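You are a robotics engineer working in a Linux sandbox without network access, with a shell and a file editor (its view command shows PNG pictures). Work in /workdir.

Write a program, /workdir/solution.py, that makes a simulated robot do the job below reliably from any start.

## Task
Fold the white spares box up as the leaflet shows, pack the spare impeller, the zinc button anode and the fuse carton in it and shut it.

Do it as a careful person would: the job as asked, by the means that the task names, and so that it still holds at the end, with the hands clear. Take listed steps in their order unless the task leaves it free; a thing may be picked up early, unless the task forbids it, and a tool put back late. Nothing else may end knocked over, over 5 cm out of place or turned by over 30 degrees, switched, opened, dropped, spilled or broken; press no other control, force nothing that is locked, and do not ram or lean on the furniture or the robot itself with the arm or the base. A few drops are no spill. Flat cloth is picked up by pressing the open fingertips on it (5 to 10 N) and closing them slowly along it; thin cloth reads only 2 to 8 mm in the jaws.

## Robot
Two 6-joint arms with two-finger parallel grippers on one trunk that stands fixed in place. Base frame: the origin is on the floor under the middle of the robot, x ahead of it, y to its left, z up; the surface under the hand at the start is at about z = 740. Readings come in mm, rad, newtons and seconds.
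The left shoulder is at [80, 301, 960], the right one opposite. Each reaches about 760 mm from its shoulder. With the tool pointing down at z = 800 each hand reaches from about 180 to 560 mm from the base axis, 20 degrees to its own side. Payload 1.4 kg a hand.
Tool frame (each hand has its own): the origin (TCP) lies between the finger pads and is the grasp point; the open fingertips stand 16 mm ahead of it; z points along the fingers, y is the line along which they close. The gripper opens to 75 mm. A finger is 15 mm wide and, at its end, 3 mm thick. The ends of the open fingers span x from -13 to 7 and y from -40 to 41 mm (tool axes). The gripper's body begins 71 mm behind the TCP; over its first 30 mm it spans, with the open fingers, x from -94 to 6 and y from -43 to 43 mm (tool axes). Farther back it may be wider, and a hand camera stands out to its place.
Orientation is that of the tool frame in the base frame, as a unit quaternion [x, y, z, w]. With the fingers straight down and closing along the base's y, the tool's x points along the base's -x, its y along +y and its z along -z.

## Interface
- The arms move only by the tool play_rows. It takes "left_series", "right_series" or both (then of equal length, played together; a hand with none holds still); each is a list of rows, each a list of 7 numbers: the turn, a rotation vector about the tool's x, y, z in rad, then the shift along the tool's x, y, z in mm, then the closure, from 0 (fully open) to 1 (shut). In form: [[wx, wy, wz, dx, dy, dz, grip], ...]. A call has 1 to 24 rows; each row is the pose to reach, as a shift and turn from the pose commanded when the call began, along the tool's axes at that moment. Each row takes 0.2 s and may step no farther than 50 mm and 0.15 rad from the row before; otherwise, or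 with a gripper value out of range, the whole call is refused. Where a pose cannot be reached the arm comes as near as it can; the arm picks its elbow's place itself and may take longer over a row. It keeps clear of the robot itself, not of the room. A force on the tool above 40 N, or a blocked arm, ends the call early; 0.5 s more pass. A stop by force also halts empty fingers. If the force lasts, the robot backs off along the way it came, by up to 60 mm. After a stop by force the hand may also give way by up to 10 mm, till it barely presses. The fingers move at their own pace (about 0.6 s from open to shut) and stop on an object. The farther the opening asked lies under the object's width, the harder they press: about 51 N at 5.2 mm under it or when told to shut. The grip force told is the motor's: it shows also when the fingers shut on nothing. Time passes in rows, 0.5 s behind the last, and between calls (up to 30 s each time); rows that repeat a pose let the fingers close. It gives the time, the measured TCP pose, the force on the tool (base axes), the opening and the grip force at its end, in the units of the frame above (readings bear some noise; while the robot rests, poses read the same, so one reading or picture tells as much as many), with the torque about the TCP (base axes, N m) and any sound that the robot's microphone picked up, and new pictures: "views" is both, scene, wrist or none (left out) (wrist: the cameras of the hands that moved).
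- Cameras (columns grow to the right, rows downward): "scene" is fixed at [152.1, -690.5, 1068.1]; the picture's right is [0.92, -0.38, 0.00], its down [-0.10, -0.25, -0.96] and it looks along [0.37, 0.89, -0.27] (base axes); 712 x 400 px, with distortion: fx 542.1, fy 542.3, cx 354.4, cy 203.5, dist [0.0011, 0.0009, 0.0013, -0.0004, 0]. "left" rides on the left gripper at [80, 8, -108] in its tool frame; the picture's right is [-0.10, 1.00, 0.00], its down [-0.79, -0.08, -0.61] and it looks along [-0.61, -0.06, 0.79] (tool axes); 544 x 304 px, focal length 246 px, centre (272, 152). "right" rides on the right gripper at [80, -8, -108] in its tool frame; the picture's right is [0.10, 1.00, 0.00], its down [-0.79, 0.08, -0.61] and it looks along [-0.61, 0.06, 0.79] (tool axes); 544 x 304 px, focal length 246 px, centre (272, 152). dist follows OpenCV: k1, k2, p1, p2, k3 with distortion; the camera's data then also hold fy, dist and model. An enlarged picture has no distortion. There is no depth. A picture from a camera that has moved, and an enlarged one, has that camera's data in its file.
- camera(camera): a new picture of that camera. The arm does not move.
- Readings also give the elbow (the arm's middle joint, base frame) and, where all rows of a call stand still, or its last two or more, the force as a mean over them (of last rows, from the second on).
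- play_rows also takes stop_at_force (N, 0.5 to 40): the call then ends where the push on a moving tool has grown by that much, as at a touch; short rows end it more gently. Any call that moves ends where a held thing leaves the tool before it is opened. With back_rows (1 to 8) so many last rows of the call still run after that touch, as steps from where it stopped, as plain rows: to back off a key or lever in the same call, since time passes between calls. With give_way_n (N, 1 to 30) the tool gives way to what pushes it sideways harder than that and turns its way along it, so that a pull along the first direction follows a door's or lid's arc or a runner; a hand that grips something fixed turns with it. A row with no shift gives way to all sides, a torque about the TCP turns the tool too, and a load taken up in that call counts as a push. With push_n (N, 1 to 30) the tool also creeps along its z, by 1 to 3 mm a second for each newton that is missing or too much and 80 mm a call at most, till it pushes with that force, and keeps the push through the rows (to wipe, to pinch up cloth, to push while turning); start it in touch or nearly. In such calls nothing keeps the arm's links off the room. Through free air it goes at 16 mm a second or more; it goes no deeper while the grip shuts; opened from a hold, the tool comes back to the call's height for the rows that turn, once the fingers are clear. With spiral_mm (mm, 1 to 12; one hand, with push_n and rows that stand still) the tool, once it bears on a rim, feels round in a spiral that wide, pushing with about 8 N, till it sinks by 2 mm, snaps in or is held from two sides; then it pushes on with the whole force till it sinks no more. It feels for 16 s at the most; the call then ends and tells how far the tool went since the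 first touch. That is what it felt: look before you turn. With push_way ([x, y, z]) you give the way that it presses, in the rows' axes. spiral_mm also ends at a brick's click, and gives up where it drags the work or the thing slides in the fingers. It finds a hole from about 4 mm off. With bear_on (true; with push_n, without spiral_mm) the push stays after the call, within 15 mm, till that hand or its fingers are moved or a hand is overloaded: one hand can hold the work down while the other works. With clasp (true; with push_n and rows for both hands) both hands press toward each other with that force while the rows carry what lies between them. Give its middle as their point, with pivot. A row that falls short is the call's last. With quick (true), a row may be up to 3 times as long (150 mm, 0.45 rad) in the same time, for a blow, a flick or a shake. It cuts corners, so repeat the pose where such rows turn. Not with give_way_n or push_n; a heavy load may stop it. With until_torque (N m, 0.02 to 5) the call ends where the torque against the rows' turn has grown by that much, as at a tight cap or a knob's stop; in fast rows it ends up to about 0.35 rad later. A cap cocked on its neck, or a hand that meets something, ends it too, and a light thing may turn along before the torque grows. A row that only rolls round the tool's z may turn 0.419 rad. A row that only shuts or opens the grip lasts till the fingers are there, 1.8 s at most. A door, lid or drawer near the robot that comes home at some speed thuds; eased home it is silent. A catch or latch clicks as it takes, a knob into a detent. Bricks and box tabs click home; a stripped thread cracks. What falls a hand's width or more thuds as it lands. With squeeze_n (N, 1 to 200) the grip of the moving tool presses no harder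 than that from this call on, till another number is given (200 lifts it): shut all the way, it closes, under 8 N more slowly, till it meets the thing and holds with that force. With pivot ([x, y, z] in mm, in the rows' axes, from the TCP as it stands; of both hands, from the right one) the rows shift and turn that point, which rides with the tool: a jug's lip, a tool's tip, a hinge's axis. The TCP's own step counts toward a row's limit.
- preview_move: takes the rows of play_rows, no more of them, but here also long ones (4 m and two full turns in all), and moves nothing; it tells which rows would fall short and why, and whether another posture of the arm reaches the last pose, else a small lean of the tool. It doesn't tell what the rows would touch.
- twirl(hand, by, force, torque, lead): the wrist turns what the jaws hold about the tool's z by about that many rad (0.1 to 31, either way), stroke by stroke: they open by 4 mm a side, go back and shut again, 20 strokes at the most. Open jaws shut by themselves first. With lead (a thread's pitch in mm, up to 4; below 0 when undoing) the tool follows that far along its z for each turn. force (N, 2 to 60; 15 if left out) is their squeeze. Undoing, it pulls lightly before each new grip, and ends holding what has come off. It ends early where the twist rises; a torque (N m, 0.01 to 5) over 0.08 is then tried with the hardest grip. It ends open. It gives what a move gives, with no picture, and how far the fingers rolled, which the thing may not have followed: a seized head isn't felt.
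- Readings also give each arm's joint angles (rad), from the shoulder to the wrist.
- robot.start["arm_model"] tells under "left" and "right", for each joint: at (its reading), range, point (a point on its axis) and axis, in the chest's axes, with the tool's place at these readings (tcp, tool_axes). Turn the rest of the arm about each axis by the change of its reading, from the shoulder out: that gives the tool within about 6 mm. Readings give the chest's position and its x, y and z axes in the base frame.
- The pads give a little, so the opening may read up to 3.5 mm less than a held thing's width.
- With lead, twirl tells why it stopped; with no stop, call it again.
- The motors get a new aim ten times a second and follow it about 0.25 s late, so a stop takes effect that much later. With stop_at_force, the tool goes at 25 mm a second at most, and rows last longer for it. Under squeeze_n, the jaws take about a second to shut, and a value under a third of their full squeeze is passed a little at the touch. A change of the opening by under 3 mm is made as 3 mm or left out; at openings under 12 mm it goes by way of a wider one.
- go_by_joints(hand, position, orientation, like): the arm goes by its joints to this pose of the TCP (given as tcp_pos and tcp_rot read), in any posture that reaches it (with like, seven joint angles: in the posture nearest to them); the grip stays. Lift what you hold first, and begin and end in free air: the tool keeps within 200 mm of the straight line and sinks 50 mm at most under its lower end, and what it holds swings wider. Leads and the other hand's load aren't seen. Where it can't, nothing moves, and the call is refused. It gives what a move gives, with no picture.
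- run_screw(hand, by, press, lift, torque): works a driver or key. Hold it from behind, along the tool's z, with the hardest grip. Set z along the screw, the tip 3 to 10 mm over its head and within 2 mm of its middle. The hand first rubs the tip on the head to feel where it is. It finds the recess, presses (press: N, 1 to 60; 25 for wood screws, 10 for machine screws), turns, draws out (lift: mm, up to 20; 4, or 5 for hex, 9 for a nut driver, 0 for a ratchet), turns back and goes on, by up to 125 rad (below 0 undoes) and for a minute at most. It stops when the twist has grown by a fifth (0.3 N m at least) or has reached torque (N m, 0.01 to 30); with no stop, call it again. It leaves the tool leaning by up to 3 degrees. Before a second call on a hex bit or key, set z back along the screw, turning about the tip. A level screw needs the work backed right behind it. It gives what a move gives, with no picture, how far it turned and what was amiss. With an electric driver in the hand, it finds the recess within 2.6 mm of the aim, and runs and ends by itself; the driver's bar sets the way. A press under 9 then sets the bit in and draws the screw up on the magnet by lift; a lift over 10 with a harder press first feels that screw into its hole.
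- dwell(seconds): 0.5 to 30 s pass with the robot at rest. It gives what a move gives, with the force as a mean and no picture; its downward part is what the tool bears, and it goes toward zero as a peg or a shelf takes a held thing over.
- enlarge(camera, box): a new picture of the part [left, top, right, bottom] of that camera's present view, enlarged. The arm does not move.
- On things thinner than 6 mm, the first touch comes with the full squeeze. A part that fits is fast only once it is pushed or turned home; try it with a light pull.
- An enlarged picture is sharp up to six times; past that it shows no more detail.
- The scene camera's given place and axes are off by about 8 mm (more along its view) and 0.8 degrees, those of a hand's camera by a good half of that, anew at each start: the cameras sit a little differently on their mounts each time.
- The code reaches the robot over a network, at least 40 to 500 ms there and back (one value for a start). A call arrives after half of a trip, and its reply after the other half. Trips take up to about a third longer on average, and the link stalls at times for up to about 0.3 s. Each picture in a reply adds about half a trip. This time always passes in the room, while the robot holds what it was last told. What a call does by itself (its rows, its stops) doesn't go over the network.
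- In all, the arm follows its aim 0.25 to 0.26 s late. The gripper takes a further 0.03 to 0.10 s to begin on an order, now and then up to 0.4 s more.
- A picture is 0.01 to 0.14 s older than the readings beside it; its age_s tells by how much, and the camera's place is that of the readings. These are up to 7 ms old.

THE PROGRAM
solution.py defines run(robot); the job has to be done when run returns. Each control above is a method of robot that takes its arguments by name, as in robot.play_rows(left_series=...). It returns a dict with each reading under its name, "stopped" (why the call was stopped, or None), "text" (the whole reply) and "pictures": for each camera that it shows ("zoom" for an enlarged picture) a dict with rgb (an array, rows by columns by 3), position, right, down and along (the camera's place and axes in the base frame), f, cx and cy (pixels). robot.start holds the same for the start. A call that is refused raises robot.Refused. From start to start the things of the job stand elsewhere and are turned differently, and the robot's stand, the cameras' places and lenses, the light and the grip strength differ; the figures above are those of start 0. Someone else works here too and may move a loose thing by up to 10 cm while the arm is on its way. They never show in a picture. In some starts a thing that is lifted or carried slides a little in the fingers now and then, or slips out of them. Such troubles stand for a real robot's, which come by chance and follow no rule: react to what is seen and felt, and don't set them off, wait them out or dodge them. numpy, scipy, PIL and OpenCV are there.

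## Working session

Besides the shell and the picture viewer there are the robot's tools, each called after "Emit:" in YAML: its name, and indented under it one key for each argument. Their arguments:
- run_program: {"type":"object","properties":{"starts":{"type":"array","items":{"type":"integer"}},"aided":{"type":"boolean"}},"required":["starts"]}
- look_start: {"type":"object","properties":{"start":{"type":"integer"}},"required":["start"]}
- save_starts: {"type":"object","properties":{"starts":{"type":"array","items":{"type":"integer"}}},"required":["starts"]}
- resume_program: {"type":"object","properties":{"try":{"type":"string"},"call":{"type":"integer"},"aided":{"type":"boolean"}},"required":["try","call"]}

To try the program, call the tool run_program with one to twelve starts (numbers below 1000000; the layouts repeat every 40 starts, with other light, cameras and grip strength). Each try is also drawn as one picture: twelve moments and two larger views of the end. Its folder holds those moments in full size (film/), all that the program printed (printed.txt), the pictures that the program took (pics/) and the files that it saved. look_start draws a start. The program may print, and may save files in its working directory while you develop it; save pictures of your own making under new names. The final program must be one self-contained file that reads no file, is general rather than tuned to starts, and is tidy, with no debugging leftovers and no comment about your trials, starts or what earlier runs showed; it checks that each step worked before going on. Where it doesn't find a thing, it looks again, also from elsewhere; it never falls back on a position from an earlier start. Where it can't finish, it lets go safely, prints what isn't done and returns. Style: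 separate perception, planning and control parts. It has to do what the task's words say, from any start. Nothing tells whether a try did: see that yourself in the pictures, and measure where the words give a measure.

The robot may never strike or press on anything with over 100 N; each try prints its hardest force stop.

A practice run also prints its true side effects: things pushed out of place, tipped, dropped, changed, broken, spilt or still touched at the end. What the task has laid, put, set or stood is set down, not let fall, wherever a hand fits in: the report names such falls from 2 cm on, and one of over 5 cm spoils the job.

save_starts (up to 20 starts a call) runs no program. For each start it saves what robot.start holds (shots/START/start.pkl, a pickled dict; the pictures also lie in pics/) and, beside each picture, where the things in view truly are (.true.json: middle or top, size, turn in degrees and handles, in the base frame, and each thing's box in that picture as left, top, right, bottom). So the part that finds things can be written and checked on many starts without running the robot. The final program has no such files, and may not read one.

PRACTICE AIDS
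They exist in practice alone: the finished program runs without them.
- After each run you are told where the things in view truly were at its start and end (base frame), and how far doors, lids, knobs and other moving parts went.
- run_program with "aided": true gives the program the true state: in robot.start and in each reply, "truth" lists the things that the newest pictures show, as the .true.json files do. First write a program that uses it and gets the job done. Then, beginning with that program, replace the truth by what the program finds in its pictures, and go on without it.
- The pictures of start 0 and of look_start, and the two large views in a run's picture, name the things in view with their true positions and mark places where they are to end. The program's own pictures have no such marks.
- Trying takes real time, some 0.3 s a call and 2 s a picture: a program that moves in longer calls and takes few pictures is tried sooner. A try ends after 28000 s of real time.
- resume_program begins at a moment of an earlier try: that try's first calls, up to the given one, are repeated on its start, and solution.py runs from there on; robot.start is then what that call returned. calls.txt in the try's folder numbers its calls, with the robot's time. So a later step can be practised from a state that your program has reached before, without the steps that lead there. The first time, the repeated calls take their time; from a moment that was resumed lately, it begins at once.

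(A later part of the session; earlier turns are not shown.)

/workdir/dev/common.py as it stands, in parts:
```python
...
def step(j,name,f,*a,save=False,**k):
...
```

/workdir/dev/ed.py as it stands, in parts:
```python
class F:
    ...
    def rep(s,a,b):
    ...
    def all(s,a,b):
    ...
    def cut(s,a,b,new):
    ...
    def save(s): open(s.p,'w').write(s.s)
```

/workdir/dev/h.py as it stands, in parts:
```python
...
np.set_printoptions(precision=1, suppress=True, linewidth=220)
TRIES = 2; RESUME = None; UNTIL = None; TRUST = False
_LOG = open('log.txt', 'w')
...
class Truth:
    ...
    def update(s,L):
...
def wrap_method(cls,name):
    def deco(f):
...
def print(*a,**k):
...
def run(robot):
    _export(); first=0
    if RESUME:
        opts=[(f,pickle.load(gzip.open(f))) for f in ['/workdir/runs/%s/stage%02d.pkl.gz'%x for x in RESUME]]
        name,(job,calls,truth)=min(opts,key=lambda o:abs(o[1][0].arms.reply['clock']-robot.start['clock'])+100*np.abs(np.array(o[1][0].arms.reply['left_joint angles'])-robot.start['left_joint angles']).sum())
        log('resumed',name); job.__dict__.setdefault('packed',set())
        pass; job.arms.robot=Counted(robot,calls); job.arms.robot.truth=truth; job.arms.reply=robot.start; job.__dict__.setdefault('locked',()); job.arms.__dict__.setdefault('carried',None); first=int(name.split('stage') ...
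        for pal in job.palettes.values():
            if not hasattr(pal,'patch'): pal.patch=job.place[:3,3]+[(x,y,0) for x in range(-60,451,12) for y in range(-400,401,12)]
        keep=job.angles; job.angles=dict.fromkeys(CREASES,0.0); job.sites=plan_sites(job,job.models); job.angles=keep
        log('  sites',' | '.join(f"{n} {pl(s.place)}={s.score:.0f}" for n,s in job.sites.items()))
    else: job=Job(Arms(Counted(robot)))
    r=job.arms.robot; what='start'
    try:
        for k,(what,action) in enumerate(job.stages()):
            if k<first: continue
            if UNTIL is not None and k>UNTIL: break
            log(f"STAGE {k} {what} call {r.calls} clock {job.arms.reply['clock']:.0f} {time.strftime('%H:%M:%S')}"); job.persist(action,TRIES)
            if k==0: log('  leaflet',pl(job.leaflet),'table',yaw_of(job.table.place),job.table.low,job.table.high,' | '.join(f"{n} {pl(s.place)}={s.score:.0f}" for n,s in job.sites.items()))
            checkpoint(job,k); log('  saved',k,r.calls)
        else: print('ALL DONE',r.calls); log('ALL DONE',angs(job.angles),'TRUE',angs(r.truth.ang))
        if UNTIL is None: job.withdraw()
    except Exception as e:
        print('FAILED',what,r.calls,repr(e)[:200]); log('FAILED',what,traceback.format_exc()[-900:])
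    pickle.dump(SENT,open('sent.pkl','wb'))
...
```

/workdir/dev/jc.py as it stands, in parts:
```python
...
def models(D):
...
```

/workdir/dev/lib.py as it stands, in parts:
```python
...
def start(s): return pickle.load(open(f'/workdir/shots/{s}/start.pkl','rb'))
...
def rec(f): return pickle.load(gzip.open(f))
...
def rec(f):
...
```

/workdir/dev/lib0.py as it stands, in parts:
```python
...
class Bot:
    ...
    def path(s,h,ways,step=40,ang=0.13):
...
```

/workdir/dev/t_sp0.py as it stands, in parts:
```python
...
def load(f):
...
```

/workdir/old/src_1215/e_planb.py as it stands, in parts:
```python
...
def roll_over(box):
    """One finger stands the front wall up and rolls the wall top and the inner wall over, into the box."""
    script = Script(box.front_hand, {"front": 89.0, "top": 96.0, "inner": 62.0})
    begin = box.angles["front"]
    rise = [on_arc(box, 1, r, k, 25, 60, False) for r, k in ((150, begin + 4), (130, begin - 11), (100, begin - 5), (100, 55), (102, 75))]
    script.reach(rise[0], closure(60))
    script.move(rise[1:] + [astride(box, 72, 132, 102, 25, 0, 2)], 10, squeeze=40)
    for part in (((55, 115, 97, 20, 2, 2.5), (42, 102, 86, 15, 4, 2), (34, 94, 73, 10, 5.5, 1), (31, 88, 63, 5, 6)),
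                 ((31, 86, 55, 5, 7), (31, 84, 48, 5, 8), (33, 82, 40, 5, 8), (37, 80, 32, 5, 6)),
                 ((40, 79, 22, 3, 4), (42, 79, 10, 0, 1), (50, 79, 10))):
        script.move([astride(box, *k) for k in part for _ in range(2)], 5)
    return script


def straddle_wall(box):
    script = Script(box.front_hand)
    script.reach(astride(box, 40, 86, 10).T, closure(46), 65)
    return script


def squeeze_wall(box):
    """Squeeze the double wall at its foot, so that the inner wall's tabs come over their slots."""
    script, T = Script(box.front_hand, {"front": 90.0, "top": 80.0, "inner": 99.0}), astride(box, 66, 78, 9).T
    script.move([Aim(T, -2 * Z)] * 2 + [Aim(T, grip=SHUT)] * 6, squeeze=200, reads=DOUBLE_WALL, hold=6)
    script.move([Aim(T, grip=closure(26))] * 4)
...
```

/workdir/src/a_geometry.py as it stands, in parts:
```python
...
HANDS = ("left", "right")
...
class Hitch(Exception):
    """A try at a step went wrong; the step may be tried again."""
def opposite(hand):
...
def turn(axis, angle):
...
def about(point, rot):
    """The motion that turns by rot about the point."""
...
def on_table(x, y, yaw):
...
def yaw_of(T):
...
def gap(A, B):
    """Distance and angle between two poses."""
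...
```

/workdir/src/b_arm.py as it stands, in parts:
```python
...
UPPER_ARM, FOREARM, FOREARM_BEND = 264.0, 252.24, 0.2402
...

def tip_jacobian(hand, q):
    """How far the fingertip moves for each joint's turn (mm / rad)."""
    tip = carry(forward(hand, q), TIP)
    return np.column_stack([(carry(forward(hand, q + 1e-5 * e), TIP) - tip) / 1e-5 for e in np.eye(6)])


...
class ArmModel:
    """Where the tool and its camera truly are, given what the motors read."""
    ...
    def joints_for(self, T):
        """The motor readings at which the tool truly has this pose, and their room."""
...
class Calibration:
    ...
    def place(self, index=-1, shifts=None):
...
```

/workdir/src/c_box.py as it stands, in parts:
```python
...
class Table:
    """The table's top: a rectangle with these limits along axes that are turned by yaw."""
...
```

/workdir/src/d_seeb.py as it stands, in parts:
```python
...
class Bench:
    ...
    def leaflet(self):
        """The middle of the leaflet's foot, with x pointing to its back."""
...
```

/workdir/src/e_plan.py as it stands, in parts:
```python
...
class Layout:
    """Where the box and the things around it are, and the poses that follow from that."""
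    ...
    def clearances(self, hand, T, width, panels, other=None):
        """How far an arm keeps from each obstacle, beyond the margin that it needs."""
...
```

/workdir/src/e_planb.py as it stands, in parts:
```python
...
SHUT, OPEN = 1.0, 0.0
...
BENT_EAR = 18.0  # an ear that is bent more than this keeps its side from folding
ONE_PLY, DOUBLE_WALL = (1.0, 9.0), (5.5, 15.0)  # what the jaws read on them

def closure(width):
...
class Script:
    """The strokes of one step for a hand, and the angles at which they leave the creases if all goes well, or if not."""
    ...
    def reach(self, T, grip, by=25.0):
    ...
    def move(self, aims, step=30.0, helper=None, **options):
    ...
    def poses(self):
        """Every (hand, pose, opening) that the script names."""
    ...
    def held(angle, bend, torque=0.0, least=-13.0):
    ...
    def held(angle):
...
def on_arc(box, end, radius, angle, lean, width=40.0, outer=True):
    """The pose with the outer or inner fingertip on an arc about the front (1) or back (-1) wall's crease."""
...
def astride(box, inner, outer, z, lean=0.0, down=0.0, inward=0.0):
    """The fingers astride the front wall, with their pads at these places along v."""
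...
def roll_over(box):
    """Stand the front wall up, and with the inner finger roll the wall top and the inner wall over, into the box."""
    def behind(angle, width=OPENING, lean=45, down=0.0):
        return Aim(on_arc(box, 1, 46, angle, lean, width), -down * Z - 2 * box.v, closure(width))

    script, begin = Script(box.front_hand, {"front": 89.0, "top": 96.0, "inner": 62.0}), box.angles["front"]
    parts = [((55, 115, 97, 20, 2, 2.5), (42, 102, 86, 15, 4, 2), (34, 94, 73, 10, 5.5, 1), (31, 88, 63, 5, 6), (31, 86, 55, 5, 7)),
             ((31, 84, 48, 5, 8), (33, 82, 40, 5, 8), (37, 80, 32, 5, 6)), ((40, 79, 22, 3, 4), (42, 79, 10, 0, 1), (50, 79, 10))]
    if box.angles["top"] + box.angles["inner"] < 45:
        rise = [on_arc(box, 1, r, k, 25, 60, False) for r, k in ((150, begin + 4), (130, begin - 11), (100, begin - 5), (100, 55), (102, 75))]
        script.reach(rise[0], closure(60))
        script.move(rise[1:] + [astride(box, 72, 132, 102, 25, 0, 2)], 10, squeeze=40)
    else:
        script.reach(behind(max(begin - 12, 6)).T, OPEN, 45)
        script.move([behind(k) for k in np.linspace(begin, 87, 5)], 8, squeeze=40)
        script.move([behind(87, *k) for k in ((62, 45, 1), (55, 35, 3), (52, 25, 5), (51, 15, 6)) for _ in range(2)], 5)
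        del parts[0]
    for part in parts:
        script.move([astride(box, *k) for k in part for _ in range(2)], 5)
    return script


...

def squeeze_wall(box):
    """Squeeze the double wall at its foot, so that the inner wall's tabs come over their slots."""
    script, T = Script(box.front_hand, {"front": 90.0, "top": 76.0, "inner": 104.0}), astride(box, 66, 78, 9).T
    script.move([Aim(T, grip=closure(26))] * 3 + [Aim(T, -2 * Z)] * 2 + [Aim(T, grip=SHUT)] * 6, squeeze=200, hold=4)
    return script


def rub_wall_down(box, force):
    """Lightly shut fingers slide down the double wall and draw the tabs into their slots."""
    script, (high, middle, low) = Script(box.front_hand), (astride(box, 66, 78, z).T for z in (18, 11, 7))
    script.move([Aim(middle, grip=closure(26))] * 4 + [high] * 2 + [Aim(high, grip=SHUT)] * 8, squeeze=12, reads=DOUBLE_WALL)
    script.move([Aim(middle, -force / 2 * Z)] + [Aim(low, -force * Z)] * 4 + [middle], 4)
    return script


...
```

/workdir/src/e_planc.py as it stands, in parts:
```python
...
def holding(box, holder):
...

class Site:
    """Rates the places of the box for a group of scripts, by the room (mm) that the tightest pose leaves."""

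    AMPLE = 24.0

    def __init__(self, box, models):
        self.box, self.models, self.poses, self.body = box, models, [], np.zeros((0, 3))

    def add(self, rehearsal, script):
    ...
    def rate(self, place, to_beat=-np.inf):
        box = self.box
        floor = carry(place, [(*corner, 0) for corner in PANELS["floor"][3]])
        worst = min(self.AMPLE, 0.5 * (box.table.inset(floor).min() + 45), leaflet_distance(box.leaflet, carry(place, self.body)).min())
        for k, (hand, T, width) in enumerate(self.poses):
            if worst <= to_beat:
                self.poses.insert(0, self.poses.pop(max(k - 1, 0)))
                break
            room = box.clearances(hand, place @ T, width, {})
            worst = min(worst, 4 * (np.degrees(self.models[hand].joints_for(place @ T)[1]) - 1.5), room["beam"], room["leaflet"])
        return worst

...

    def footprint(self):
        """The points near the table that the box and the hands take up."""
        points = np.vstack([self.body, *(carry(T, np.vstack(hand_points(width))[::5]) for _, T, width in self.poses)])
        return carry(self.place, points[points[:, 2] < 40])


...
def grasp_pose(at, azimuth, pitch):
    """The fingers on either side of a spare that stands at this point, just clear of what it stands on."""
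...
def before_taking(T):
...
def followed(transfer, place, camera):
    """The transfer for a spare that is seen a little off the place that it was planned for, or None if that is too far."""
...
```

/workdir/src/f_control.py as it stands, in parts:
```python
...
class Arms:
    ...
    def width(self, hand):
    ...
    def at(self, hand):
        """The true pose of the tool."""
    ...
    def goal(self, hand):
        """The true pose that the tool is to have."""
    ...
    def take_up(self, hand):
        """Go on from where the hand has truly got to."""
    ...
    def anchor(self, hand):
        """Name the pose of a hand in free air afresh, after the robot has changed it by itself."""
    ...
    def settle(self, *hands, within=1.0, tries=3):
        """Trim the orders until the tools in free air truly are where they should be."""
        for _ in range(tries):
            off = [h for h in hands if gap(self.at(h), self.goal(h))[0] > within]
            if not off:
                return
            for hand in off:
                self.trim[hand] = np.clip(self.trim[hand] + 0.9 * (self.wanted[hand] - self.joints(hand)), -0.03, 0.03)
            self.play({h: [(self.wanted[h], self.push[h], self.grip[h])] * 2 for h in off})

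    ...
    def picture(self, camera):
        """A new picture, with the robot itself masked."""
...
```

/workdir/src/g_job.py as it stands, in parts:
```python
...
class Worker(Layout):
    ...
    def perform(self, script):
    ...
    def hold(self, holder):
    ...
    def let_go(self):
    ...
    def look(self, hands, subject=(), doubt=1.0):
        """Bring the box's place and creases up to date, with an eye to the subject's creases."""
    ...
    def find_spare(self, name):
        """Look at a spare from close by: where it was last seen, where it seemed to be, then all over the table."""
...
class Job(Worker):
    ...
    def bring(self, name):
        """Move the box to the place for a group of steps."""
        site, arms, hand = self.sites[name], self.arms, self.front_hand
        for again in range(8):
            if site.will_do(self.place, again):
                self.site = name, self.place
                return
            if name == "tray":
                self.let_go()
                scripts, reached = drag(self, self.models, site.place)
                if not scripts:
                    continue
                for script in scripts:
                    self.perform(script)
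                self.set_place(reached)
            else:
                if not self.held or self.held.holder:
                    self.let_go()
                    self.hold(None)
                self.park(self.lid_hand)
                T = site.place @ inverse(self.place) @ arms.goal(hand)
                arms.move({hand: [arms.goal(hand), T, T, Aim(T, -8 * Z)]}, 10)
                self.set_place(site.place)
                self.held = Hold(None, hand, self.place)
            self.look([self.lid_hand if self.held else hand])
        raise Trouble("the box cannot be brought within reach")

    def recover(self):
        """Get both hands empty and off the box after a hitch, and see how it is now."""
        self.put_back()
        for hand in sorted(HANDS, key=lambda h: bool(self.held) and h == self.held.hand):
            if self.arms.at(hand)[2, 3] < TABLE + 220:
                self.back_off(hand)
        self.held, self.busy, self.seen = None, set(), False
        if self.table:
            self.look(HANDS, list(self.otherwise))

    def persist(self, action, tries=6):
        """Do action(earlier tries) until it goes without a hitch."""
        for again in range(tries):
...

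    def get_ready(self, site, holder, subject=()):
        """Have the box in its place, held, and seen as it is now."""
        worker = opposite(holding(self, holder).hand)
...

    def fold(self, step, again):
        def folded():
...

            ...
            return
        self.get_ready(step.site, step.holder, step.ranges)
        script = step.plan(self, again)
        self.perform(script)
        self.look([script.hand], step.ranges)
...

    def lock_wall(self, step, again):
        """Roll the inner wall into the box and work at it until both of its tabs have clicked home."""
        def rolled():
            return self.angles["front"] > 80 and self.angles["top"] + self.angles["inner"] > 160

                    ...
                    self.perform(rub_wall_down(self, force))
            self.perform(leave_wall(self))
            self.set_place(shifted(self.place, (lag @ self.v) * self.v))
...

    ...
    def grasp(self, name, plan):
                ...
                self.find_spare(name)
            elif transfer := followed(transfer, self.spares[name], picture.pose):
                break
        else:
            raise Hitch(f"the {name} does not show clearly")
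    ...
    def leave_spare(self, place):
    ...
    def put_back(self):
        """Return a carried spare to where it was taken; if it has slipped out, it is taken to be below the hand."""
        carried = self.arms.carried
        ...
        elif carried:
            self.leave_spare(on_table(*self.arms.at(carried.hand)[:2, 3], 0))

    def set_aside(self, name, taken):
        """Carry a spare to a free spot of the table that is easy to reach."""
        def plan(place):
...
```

```bash
cd /workdir; for s in 183 180 161; do echo == $s; grep -B4 -A7 "PRINT A try\|force limit\|force on\|over 40\|blocked" runs/090_start$s/log.txt | grep -v "hold reads" | cut -c1-165 | head -34; done; grep -h "TEXT" runs/090_start183/log.txt | grep -v "left the tool\|heard" | cut -c1-200 | head -5
```

```text
== 183
  script raise_side 142-156 w26.4
  look 158 l1 (419,41,178.4) mis 0.79 d1.0 s-=82 fE-=5 [3s] err(-2.3,-0.8,0.0) s-:82/82 fE-:5/4
  saved 2 158
STAGE 3 raise the sides call 158 clock 427 15:42:37
   TEXT 173 stopped in row 14 (right hand): the force on the tool passed its limit at 40 N 
  script raise_side 158-175 w25.6
  look 178 l1 (419,39,175.3) mis 0.79 d0.9 s+=82 fE+=-3 [3s] err(2.2,1.4,-0.4) s+:82/81 fE+:-3/-3
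  saved 3 178
STAGE 4 raise the sides call 178 clock 497 15:43:23
  script hold_floor 179-184 w0.0
  look 186 l1 (421,38,175.8) mis 0.94 d0.9 s-=82 [2s] err(-1.7,0.6,0.1) s-:82/82
--
  spares 429 l anode(712,239,0.0) err[-5.3  1.1]
   felt table 431 [-2.3  0.6 -2.2] [ 2.5 -0.4 -4.7]
  grasp anode 433 ('left', '(710,239,174.8)', 50, '->', '(492,418,-164.7)', 47.2)
  glance 437 mis 0.82 [0. 0.]
  PRINT A try failed, as the anode had to be moved first
  look 442 l1 (416,122,-173.6) mis 0.80 d0.8  [2s] err(1.7,2.3,-0.5) 
  spares 444 l anode(502,420,0.0) err[1.4 2.2]
  spares 449 l anode(502,420,0.0) err[1.9 2.2]
   felt table 451 [ 1.6  0.8 -0.8] [-0.3 -0.1 -4.7]
  grasp anode 453 ('left', '(499,420,-164.7)', 0, '->', '(450,156,96.4)', 47.2)
  glance 458 mis 1.75 [5.5 0.4]
  look 462 l1 (416,124,-173.2) mis 0.80 d0.8  [2s] err(0.7,0.9,-0.1) 
== 180
  spares 67 r carton(426,-267,9.0) err[0.8 1.9]
   felt table 69 [ 1.7  1.3 -1. ] [-0.4  0.3 -4.4]
  grasp carton 71 ('right', '(424,-267,-171.0)', 0, '->', '(497,-399,167.2)', 44.7)
   TEXT 72 stopped in row 5 (right hand): the held thing left the tool; the commanded pose is now the measured one
  PRINT A try failed, as stopped in row 5 (right hand): the held thing left the tool; the commanded pose is now the measured one
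  look 79 l1 (334,164,178.2) mis 0.62 d0.8  [1s] err(0.3,0.3,-0.0) 
  look 81 l1 (334,164,178.2) mis 0.62 d0.8  [1s] err(0.2,0.3,-0.0) 
  script drag 81-83 w0.0
  script drag 83-95 w0.0
  script drag 95-96 w0.0
  look 99 l1 (387,28,174.4) mis 0.71 d0.8  [1s] err(-1.1,-2.1,0.3) 
  calibrate left 99-114 (386,26,174.2) true (391,27,174.2) misfit 0.87 tips True
--
  saved 10 276
STAGE 11 lock the inner wall call 276 clock 732 15:46:15
   TEXT 285 stopped in row 4 (left hand): the held thing left the tool; the commanded pose is now the measured one
   TEXT 287 stopped in row 2 (left hand): the held thing left the tool; the commanded pose is now the measured one
   TEXT 288 stopped in row 8 (right hand): the arm was blocked (hand on something outside); the commanded pose is now the measured one
  script roll_over 276-290 w27.8
   TEXT 291 stopped in row 2 (left hand): the held thing left the tool; the commanded pose is now the measured one
  script squeeze_wall 290-294 w8.4
  script squeeze_wall 294-296 w8.4
   TEXT 298 heard: click, click
  script rub_wall_down 296-298 w9.0
  script leave_wall 298-299 w26.1
--
  spares 419 l anode(220,420,0.0) err[0.3 0.2]
   felt table 421 [-1.3 -0.8  0.4] [-0.3 -0.3 -3.1]
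  grasp anode 423 ('left', '(220,421,-142.7)', 28, '->', '(301,481,-143.1)', 47.3)
   TEXT 424 stopped in row 6 (left hand): the held thing left the tool; the commanded pose is now the measured one
  PRINT A try failed, as stopped in row 6 (left hand): the held thing left the tool; the commanded pose is now the measured one
  look 429 l1 (403,120,-173.9) mis 0.80 d0.9  [1s] err(-0.1,-0.1,0.0) 
  spares 432 l anode(306,481,0.0) err[-0.3  1.8]
  spares 437 l anode(306,482,0.0) err[0.2 3.3]
== 161
  spares 426 r carton(300,-500,139.5) err[-1.6 -4.1]
   felt table 428 [-4.9  2.5  0.2] [ 1.1 -0.3 -7.1]
  grasp carton 430 ('right', '(297,-497,139.5)', 10, '->', '(403,90,-173.2)', 44.8)
   TEXT 431 stopped in row 5 (right hand): the held thing left the tool; the commanded pose is now the measured one
  PRINT A try failed, as stopped in row 5 (right hand): the held thing left the tool; the commanded pose is now the measured one
  look 438 l1 (404,122,-173.6) mis 0.55 d0.8  [1s] err(0.1,-0.1,-0.3) 
  spares 440 r carton(372,-496,145.5) err[-2.6 -2.7]
  spares 446 r carton(372,-498,146.2) err[-2.1 -5.2]
   felt table 448 [-2.3 -0.5  0.2] [ 0.6 -0.1 -5.9]
  grasp carton 450 ('right', '(369,-496,146.2)', 10, '->', '(403,90,-173.6)', 44.8)
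  glance 456 mis 1.14 [1.6 0.1]
  look 460 r1 (402,124,-173.1) mis 0.66 d0.9  [2s] err(1.0,-2.5,0.2) 
   TEXT 173 stopped in row 14 (right hand): the force on the tool passed its limit at 40 N 
```

```bash
cd /workdir; grep -A1 -H "^  grasp .*->" runs/0[5-9]*/log.txt | grep -v "^--" | awk '/grasp/{n++; g=$0; next} /left the tool|not in the jaws/{print substr(g,6,110); print "     ", substr($0,28,70)} END{print n, "grasps"}'; grep -H "not in the jaws" runs/0[5-9]*/log.txt | cut -c1-110;  grep -A14 "grasp carton 71" runs/090_start180/log.txt | grep -c spares; grep "spares.*carton" runs/090_start180/log.txt | cut -c1-100; python3 - <<'E'
import sys; sys.path.insert(0,'/workdir/dev')
from lib import *
for run,cs in (('090_start180',(71,72,423,424)),('090_start161',(430,431))):
    for c,d,hs in pickle.load(open(f'runs/{run}/sent.pkl','rb')):
        if c in cs: h=hs[0]; print(run,c,d[h][0][:3,3].round(),d[h][3])
E
```

```text
090_start161/log.txt:  grasp carton 430 ('right', '(297,-497,139.5)', 10, '->', '(403,90,-173.2)', 44.8)
        TEXT 431 stopped in row 5 (right hand): the held thing left the tool
090_start180/log.txt:  grasp carton 71 ('right', '(424,-267,-171.0)', 0, '->', '(497,-399,167.2)', 44.7)
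        TEXT 72 stopped in row 5 (right hand): the held thing left the tool;
090_start180/log.txt:  grasp anode 423 ('left', '(220,421,-142.7)', 28, '->', '(301,481,-143.1)', 47.3)
        TEXT 424 stopped in row 6 (left hand): the held thing left the tool;
209 grasps
runs/086_start153/log.txt:  PRINT A try failed, as the anode is not in the jaws
runs/086_start153/log.txt:  PRINT A try failed, as the anode is not in the jaws
runs/088_start143/log.txt:  PRINT A try failed, as the carton is not in the jaws
runs/088_start143/log.txt:  PRINT A try failed, as the carton is not in the jaws
0
  spares 56 r carton(425,-268,8.2) err[-0.7  0.9]
  spares 62 r carton(426,-268,9.0) err[0.3 0.9]
  spares 67 r carton(426,-267,9.0) err[0.8 1.9]
  spares 453 r carton(484,-336,-3.7) err[-0.5 -1.5]
  spares 455 r carton(485,-332,174.8) err[0.5 1.5]
  spares 461 r carton(486,-334,-4.5) err[ 1.5 -0. ]
090_start180 71 [ 428. -265.  797.] 44.7
090_start180 72 [ 500. -403.  795.] 24.1
090_start180 423 [223. 423. 790.] 47.3
090_start180 424 [299. 475. 794.] 0.0
090_start161 430 [ 296. -496.  789.] 44.8
090_start161 431 [ 426. -471.  842.] 23.9
```

```bash
cd /workdir; cat > /tmp/e.py <<'E'
import sys; sys.path.insert(0,'dev')
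from ed import F
F('src/e_planb.py').rep("ONE_PLY, DOUBLE_WALL = (1.0, 9.0), (5.5, 15.0)  # what the jaws read on them","ONE_PLY, DOUBLE_WALL, ROLLED_WALL = (1.0, 9.0), (5.5, 12.0), (5.5, 36.0)  # what the jaws read on them").cut('''    script, begin = Script(box.front_hand, {"front": 89.0''','''def squeeze_wall''','''    script = Script(box.front_hand, {"front": 89.0, "top": 96.0, "inner": 62.0})
    begin, rolled = box.angles["front"], box.angles["top"] + box.angles["inner"]
    if begin > 80 and rolled > 160:
        script.reach(astride(box, 40, 86, 10).T, closure(46), 65)
        return script
    if rolled < 45:
        rise = [on_arc(box, 1, r, k, 25, 60, False) for r, k in ((150, begin + 4), (130, begin - 11), (100, begin - 5), (100, 55), (102, 75))]
        script.reach(rise[0], closure(60))
        script.move(rise[1:] + [astride(box, 72, 132, 102, 25, 0, 2)], 10, squeeze=40)
        parts = [((55, 115, 97, 20, 2, 2.5), (42, 102, 86, 15, 4, 2), (34, 94, 73, 10, 5.5, 1), (31, 88, 63, 5, 6), (31, 86, 55, 5, 7)),
                 ((31, 84, 48, 5, 8), (33, 82, 40, 5, 8), (37, 80, 32, 5, 6)), ((40, 79, 22, 3, 4), (42, 79, 10, 0, 1), (50, 79, 10))]
    else:  # creases that have been rolled before give way more easily
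        script.reach(behind(max(begin - 12, 6)).T, OPEN, 45)
        script.move([behind(k) for k in np.linspace(begin, 87, 5)], 8, squeeze=40)
        script.move([behind(87, *k) for k in ((62, 45, 0), (52, 35, 0), (44, 25, 1), (40, 15, 2)) for _ in range(2)], 5)
        parts = [((41, 82, 50, 5, 3), (42, 81, 42, 5, 4), (44, 80, 34, 5, 5)), ((47, 79, 26, 3, 5), (50, 79, 18, 0, 3), (52, 79, 10))]
    for part in parts:
        script.move([astride(box, *k) for k in part for _ in range(2)], 5, reads=ROLLED_WALL if part is parts[-1] else None)
    return script


''').rep(", squeeze=12, reads=DOUBLE_WALL)",", squeeze=12)").save()
F('src/e_planc.py').rep('''class Site:''','''def pose_room(box, model, T, width):
    """The room (mm) that a working pose leaves to the arm's limits, the robot's beam and the leaflet."""
    room = box.clearances(model.hand, T, width, {})
    return min(4 * (np.degrees(model.joints_for(T)[1]) - 1.5), room["beam"], room["leaflet"])


class Site:''').rep('''            room = box.clearances(hand, place @ T, width, {})
            worst = min(worst, 4 * (np.degrees(self.models[hand].joints_for(place @ T)[1]) - 1.5), room["beam"], room["leaflet"])
''','''            worst = min(worst, pose_room(box, self.models[hand], place @ T, width))
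''').rep('''    def footprint(self):''','''    def allows(self, script):
        """Whether a script has room enough where the box lies now."""
        return all(pose_room(self.box, self.models[hand], T, width) > min(self.score - 8, 2) for hand, T, width in script.poses())

    def footprint(self):''').save()
F('src/f_control.py').rep('''            off = [h for h in hands if gap(self.at(h), self.goal(h))[0] > within]
''','''            off = [h for h in hands if gap(self.at(h), self.goal(h))[0] > within and not stretched(self.wanted[h])]
''').rep('"""Trim the orders until the tools in free air truly are where they should be."""','"""Trim the orders until the tools in free air truly are where they should be; a straight arm does not answer to that."""').save()
F('src/b_arm.py').rep('''def tip_jacobian''','''def stretched(q):
    return q[2] - FOREARM_BEND < 0.17


def tip_jacobian''').save()
F('src/g_job.py').rep("self.site = name, self.place","self.site = name").cut("    def get_ready(","    def fold(",'''    def get_ready(self, step, subject):
        """Have the box in its place for a step, held, and seen as it is now."""
        worker = opposite(holding(self, step.holder).hand)
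        if self.site != step.site:
            self.bring(step.site)
        for _ in range(4):
            if not self.held or self.held.holder != step.holder:
                self.let_go()
                self.hold(step.holder)
            if not self.seen:
                self.look([worker], subject)
            if gap(self.place, self.held.place)[0] < 12:
                return
            self.let_go()
        raise Hitch("the box does not stay where it is held")

    def prepare(self, step, again, subject):
        """Get ready for a step and return its script; a box that has strayed out of easy reach is brought back first."""
        if not self.sites[step.site].allows(holding(self, step.holder)):
            self.site = None
        self.get_ready(step, subject)
        if not self.sites[step.site].allows(step.plan(self, again)):
            self.site = None
            self.get_ready(step, subject)
        return step.plan(self, again)

''').rep('''        self.get_ready(step.site, step.holder, step.ranges)
        script = step.plan(self, again)
''','''        script = self.prepare(step, again, step.ranges)
''').cut('''        def rolled():''','''            self.perform(leave_wall''','''        arms, script = self.arms, self.prepare(step, again, ["front"])
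        if arms.clicks < 2:
            self.perform(script)
            lag = self.close_wall()
            for force in (20, 22, 25, 27, 27):
                if arms.clicks < 2:
                    self.perform(rub_wall_down(self, force))
                if arms.clicks < 2 and arms.width(script.hand) > DOUBLE_WALL[1]:
                    lag = self.close_wall()
''').rep('''    def lock_wall(self''','''    def close_wall(self):
        """Squeeze the double wall shut right down to its foot, and return how far off the hand that leaves."""
        arms, hand = self.arms, self.front_hand
        for _ in range(5):
            self.perform(squeeze_wall(self))
            lag = (arms.at(hand) - arms.goal(hand))[:3, 3]
            if lag[2] < 3 and arms.width(hand) < DOUBLE_WALL[1]:
                break
        if not DOUBLE_WALL[0] < arms.width(hand) < DOUBLE_WALL[1] + 4:
            raise Hitch("the inner wall does not fold down")
        return lag

    def lock_wall(self''').rep('''        self.put_back()
        for hand in sorted(''','''        slipped = self.put_back()
        for hand in sorted(''').rep('''            self.look(HANDS, list(self.otherwise))
''','''            self.look(HANDS, list(self.otherwise))
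        if slipped:
            self.find_spare(slipped)
''').rep('''"""Return a carried spare to where it was taken; if it has slipped out, it is taken to be below the hand."""''','''"""Return a carried spare to where it was taken; if it has slipped out, take it to be below the hand and return its name."""''').rep('''            self.leave_spare(on_table(*self.arms.at(carried.hand)[:2, 3], 0))
''','''            self.leave_spare(on_table(*self.arms.at(carried.hand)[:2, 3], 0))
            return carried.name
        return None
''').rep('''            elif transfer := followed(transfer, self.spares[name], picture.pose):
                break
''','''            elif (transfer := followed(transfer, self.spares[name], picture.pose)) and self.models[hand].joints_for(transfer.take)[1] > 0.005:
                break
''').save()
F('dev/h.py').rep("TRIES = 2;","MID = None; TRIES = 2;").rep("        keep=job.angles;","""        if isinstance(job.site,tuple): job.site=job.site[0]
        if MID:
            for h in HANDS: job.arms.take_up(h); job.arms.grip[h]=closure(job.arms.width(h)); job.arms.anchor(h)
            job.held,job.busy,job.seen=None,set(),False; MID(job)
        keep=job.angles;""").save()
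E
python3 /tmp/e.py; cat > dev/r.py <<'E'
RESUME=[('090_start199',10)]; TRIES=2; UNTIL=11
def MID(j): j.angles.update(front=52,top=66,inner=52); j.otherwise={}
_ro=roll_over
@wrap_method(Job,'prepare')
def _prep(old,j,*a):
    PEEK[:]=[]; s=old(j,*a); PEEK[:]=[('scene','right'),('front','top','inner'),('left',)]; SPLIT[0]=4; return s
@wrap_method(Job,'close_wall')
def _cw(old,j):
    SPLIT[0]=0; return old(j)
E
./b.sh dev/h.py dev/r.py; grep -n "straddle_wall" src/*; timeout 200 python3 dev/mock2.py 39 3 2>&1 | cut -c1-200
```

```text
39 ok 20s c256 t400,20=24 a[295,214]>[440,380] c[,413,-381]>[,500,-420] {'3:arm': -15, '4:arm': -36, '5:arm': -30, '6:arm': -11, '7:arm': -20, '8:arm': -11, '9:arm': -25, '11:arm': -36, '12:arm': -17}
3 ok 18s c232 t400,-20=24 {'3:arm': -15, '4:arm': -30, '5:arm': -36, '6:arm': -11, '7:arm': -25, '8:arm': -11, '9:arm': -20, '11:arm': -36, '12:arm': -17}
```

Emit:
resume_program:
  try: "090_start199"
  call: 348
  aided: true

```text
start 199: the program ran to its end; ended at 1032 s after 75 calls; force stops 0; side effects: spares box is still touched; picture: runs/091_start199/film.png
truly, at the start (base frame, mm): white spares box middle [453.0, 8.0, 741.0], turned 154.0 degrees; spare impeller middle [296.0, 331.0, 751.0], turned 16.0 degrees; white spares box inside top [452.0, 7.0, 743.0], turned 154.0 degrees; zinc button anode middle [295.0, 214.0, 750.0], turned -43.0 degrees; fuse carton middle [413.0, -381.0, 750.0], turned -17.0 degrees; white spares box right front ear middle [386.0, 154.0, 741.0], turned to -0.0 degrees (shut 90.0, open 0.0); white spares box right lid wing middle [263.0, -128.0, 741.0], turned to 0.0 degrees (shut 90.0, open 0.0); white spares box lid middle [365.0, -173.0, 741.0], turned to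 0.0 degrees (shut 90.0, open 0.0); white spares box right back ear middle [297.0, -31.0, 741.0], turned to 0.0 degrees (shut 90.0, open 0.0); white spares box right side middle [342.0, 61.0, 741.0], turned to 0.0 degrees (shut 90.0, open 0.0); white spares box back wall middle [408.0, -85.0, 741.0], turned to -0.0 degrees (shut 90.0, open 0.0); white spares box lid flap middle [325.0, -258.0, 741.0], turned to 0.0 degrees (shut 90.0, open 0.0); white spares box front wall middle [497.0, 101.0, 741.0], turned to -0.0 degrees (shut 90.0, open 0.0); white spares box wall top middle [510.0, 128.0, 741.0], turned to -0.0 degrees (shut 90.0, open 0.0); white spares box inner wall middle [523.0, 155.0, 741.0], turned to -0.0 degrees (shut 90.0, open 0.0); white spares box left lid wing middle [465.0, -225.0, 741.0], turned to 0.0 degrees (shut 90.0, open 0.0)
truly, at the end (base frame, mm): white spares box middle [406.0, 13.0, 741.0], turned 168.0 degrees; spare impeller middle [296.0, 331.0, 751.0], turned 16.0 degrees; white spares box inside top [405.0, 11.0, 743.0], turned 168.0 degrees; zinc button anode middle [439.0, 374.0, 750.0], turned 13.0 degrees; white spares box back wall middle [384.0, -88.0, 742.0], turned to 0.3 degrees (shut 90.0, open 0.0); white spares box wall top middle [421.0, 85.0, 795.0], turned to 89.1 degrees (shut 90.0, open 0.0); white spares box left back ear middle [456.0, -75.0, 768.0], turned to 86.4 degrees (shut 90.0, open 0.0); white spares box right back ear middle [324.0, -46.0, 768.0], turned to 87.0 degrees (shut 90.0, open 0.0); white spares box inner wall middle [420.0, 81.0, 769.0], turned to 90.1 degrees (shut 90.0, open 0.0); white spares box front wall middle [422.0, 88.0, 768.0], turned to 89.5 degrees (shut 90.0, open 0.0);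 white spares box right front ear middle [355.0, 99.0, 768.0], turned to 89.6 degrees (shut 90.0, open 0.0); white spares box left side middle [500.0, -7.0, 768.0], turned to 89.2 degrees (shut 90.0, open 0.0); white spares box right side middle [311.0, 33.0, 768.0], turned to 89.2 degrees (shut 90.0, open 0.0); white spares box lid middle [364.0, -184.0, 742.0], turned to -0.4 degrees (shut 90.0, open 0.0); white spares box right lid wing middle [253.0, -164.0, 742.0], turned to 0.1 degrees (shut 90.0, open 0.0); white spares box lid flap middle [344.0, -275.0, 742.0], turned to 0.1 degrees (shut 90.0, open 0.0)
truly, parts that move: white spares box right front ear turns from 90 (shut) to 0 (open) degrees: -0 at the start, -27.9 to 145 on the way, 89.6 at the end; white spares box right lid wing turns from 90 (shut) to 0 (open) degrees: 0 at the start, 0 to 0.2 on the way, 0.1 at the end; white spares box lid turns from 90 (shut) to 0 (open) degrees: 0 at the start, -0.4 to 0.3 on the way, -0.4 at the end; white spares box right back ear turns from 90 (shut) to 0 (open) degrees: 0 at the start, -27.2 to 146.1 on the way, 87 at the end; white spares box right side turns from 90 (shut) to 0 (open) degrees: 0 at the start, 0 to 146 on the way, 89.2 at the end; white spares box back wall turns from 90 (shut) to 0 (open) degrees: -0 at the start, -0.5 to 1.5 on the way, 0.3 at the end; white spares box lid flap turns from 90 (shut) to 0 (open) degrees: 0 at the start, 0 to 0.3 on the way, 0.1 at the end; white spares box front wall turns from 90 (shut) to 0 (open) degrees: -0 at the start, -0.1 to 90.5 on the way, 89.5 at the end
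```

```bash
cd /workdir; cut -c1-150 $(ls -d runs/*_start199 | tail -1)/log.txt | sed 's/(40[0-9],[0-9]*,16[0-9.]*)//' | head -50
```

```text
resumed /workdir/runs/090_start199/stage10.pkl.gz
  sites tray (400,20,174.0)=24 | lid (372,-40,174.0)=24 | wing+ (456,160,180.0)=24 | wing- (456,160,168.0)=24 | flap (456,120,-174.0)=24 | shut (414,1
STAGE 11 lock the inner wall call 322 clock 929 16:17:42
  script hold_floor 322-329 w0.0
   hold reads [ 0.  -1.2 20.7] -> [ 0.  -1.2 20.7] push [  0.   0. -22.]
  look 331 l1  mis 0.65 d0.9 f=53 [2s] err(-0.0,0.9,0.0) f:53/52 top:64/54 in:50/62
    peek 338   f=52.1 top=54.0 in=62.4  l:d[-1  2 -1] r[ 0  0 -1] f[ 0 -2 -1] w74.9 g0
    peek 341   f=76.1 top=52.8 in=62.0  l:d[-4  1 -2] r[ 0  1 -1] f[ 0 -3  0] w74.9 g1
    peek 344   f=83.1 top=52.8 in=62.0  l:d[-3  3 -2] r[ 0  0 -1] f[ 0 -3  0] w74.9 g0
    peek 347   f=86.8 top=52.8 in=62.0  l:d[-3  0  3] r[ 0  1 -1] f[ 0 -2 -1] w52.5 g1
    peek 350   f=82.8 top=52.8 in=62.0  l:d[-3  3 -3] r[-1  1 -1] f[ 0 -2 -2] w39.8 g1
    peek 353   f=82.5 top=55.4 in=74.9  l:d[-3  4 -4] r[-1  1 -1] f[ 0  0 -5] w39.5 g0
    peek 356   f=86.6 top=64.5 in=81.8  l:d[ -3   4 -10] r[-1  0 -1] f[ 0  0 -3] w35.6 g1
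    peek 359   f=87.9 top=70.9 in=85.6  l:d[-4  1 -4] r[ 0  1 -1] f[ 0  0 -2] w28.9 g0
    peek 362   f=88.4 top=74.0 in=87.5  l:d[-3  2 -1] r[ 0  1 -1] f[ 0  0 -1] w26.0 g0
  script roll_over 331-362 w26.0
    peek 365   f=90.0 top=68.7 in=111.4  l:d[-3  3 -1] r[0 1 0] f[1 0 1] w8.3 g55
  script squeeze_wall 362-366 w8.3
    peek 369   f=89.2 top=72.9 in=99.3  l:d[0 1 1] r[0 0 0] f[0 0 1] w14.3 g8
    peek 372   f=89.8 top=69.6 in=107.8 tilt1 l:d[-1  1 -3] r[0 0 0] f[0 0 3] w11.7 g7
  script rub_wall_down 366-372 w11.7
    peek 375   f=90.0 top=70.0 in=110.1  l:d[0 2 4] r[0 0 0] f[0 0 0] w8.8 g22
   TEXT 376 heard: click, click
    peek 378   f=89.7 top=80.4 in=100.0  l:d[-1  2  9] r[0 0 0] f[ 0  0 -1] w9.1 g23
  script rub_wall_down 372-378 w9.1
    peek 381   f=89.5 top=80.1 in=99.0  l:d[-1  4  1] r[-1  0  0] f[0 0 1] w26.0 g0
  script leave_wall 378-381 w26.0
    peek 388   f=89.5 top=80.1 in=99.0  l:d[ 4 -2  4] r[-1  0  0] f[ 0  0 -2] w0.0 g33
    peek 391   f=89.6 top=88.3 in=91.0  l:d[-1 -3 -5] r[ 0 -1  0] f[  0   1 -25] w0.0 g32
    peek 395   f=89.5 top=89.1 in=90.1  l:d[ 4 -2  5] r[-1 -1  0] f[0 0 0] w0.0 g33
  script press_wall_top 381-395 w0.0
  saved 11 395
```

```bash
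cd /workdir
cat > /tmp/v.py <<'E'
import sys; sys.path.insert(0,'/workdir/dev')
from lib import *
Rs=[rec(f) for f in sorted(glob.glob('runs/090_start189/spare*.gz'))[:10]]; R=Rs[-1]; print(R['true'])
L=pickle.load(open('layouts.pkl','rb'))[29]; print(L['L'][:2,3],yaw_of(L['L']),L['o'])
box=Layout(R['place']); box.leaflet=L['L']; box.table=Table(-44,125.6,-567); st=start(29); models={h:ArmModel(h,st) for h in HANDS}
c,yaw,_=R['true']['carton']; place=on_table(*c[:2],yaw); out=[]
for pitch in range(-50,51,10):
  for az in [yaw+f+a for f in (0,180) for a in (-24,-12,0,12,24)]:
    for lean in (0,-10,10,-20,20):
      T=grasp_pose(place[:3,3],az,pitch); T=about(place[:3,3]+10*Z,turn(turn(Z,az)@X,lean))@T
      r=[(round(np.degrees(models['right'].joints_for(A)[1])),round(box.clearances('right',A,75,{})['beam'])) for A in (T,before_taking(T))]
      out.append((min(min(4*(a-2),b) for a,b in r),pitch,round(az-yaw),lean,r))
for o in sorted(out,reverse=True)[:6]+sorted([o for o in out if o[3]==0],reverse=True)[:5]: print(o)
E
python3 /tmp/v.py
```

```text
{'impeller': (array([301.97,  35.55, 751.  ]), -51.0, 0), 'anode': (array([563.9 , -13.79, 750.  ]), -95.0, 0), 'carton': (array([  56.31, -462.12,  750.  ]), 118.0, 0)}
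[ 545. -290.] -25.999999999999996 (-44, np.float64(136.53210931870683), np.float64(-361.1478359582035), np.float64(738.8521640417965))
(5, -40, -24, 10, [(29, 5), (14, 24)])
(5, -40, -24, 0, [(29, 5), (14, 25)])
(2, -40, -12, 10, [(30, 2), (16, 13)])
(1, -40, -24, 20, [(27, 1), (12, 24)])
(1, -40, -24, -10, [(28, 1), (13, 25)])
(0, -30, -24, 0, [(40, 0), (25, 16)])
(5, -40, -24, 0, [(29, 5), (14, 25)])
(0, -30, -24, 0, [(40, 0), (25, 16)])
(-2, -40, -12, 0, [(30, -2), (15, 15)])
(-4, -30, -12, 0, [(41, -4), (26, 6)])
(-6, -50, -24, 0, [(17, -6), (2, 33)])
```

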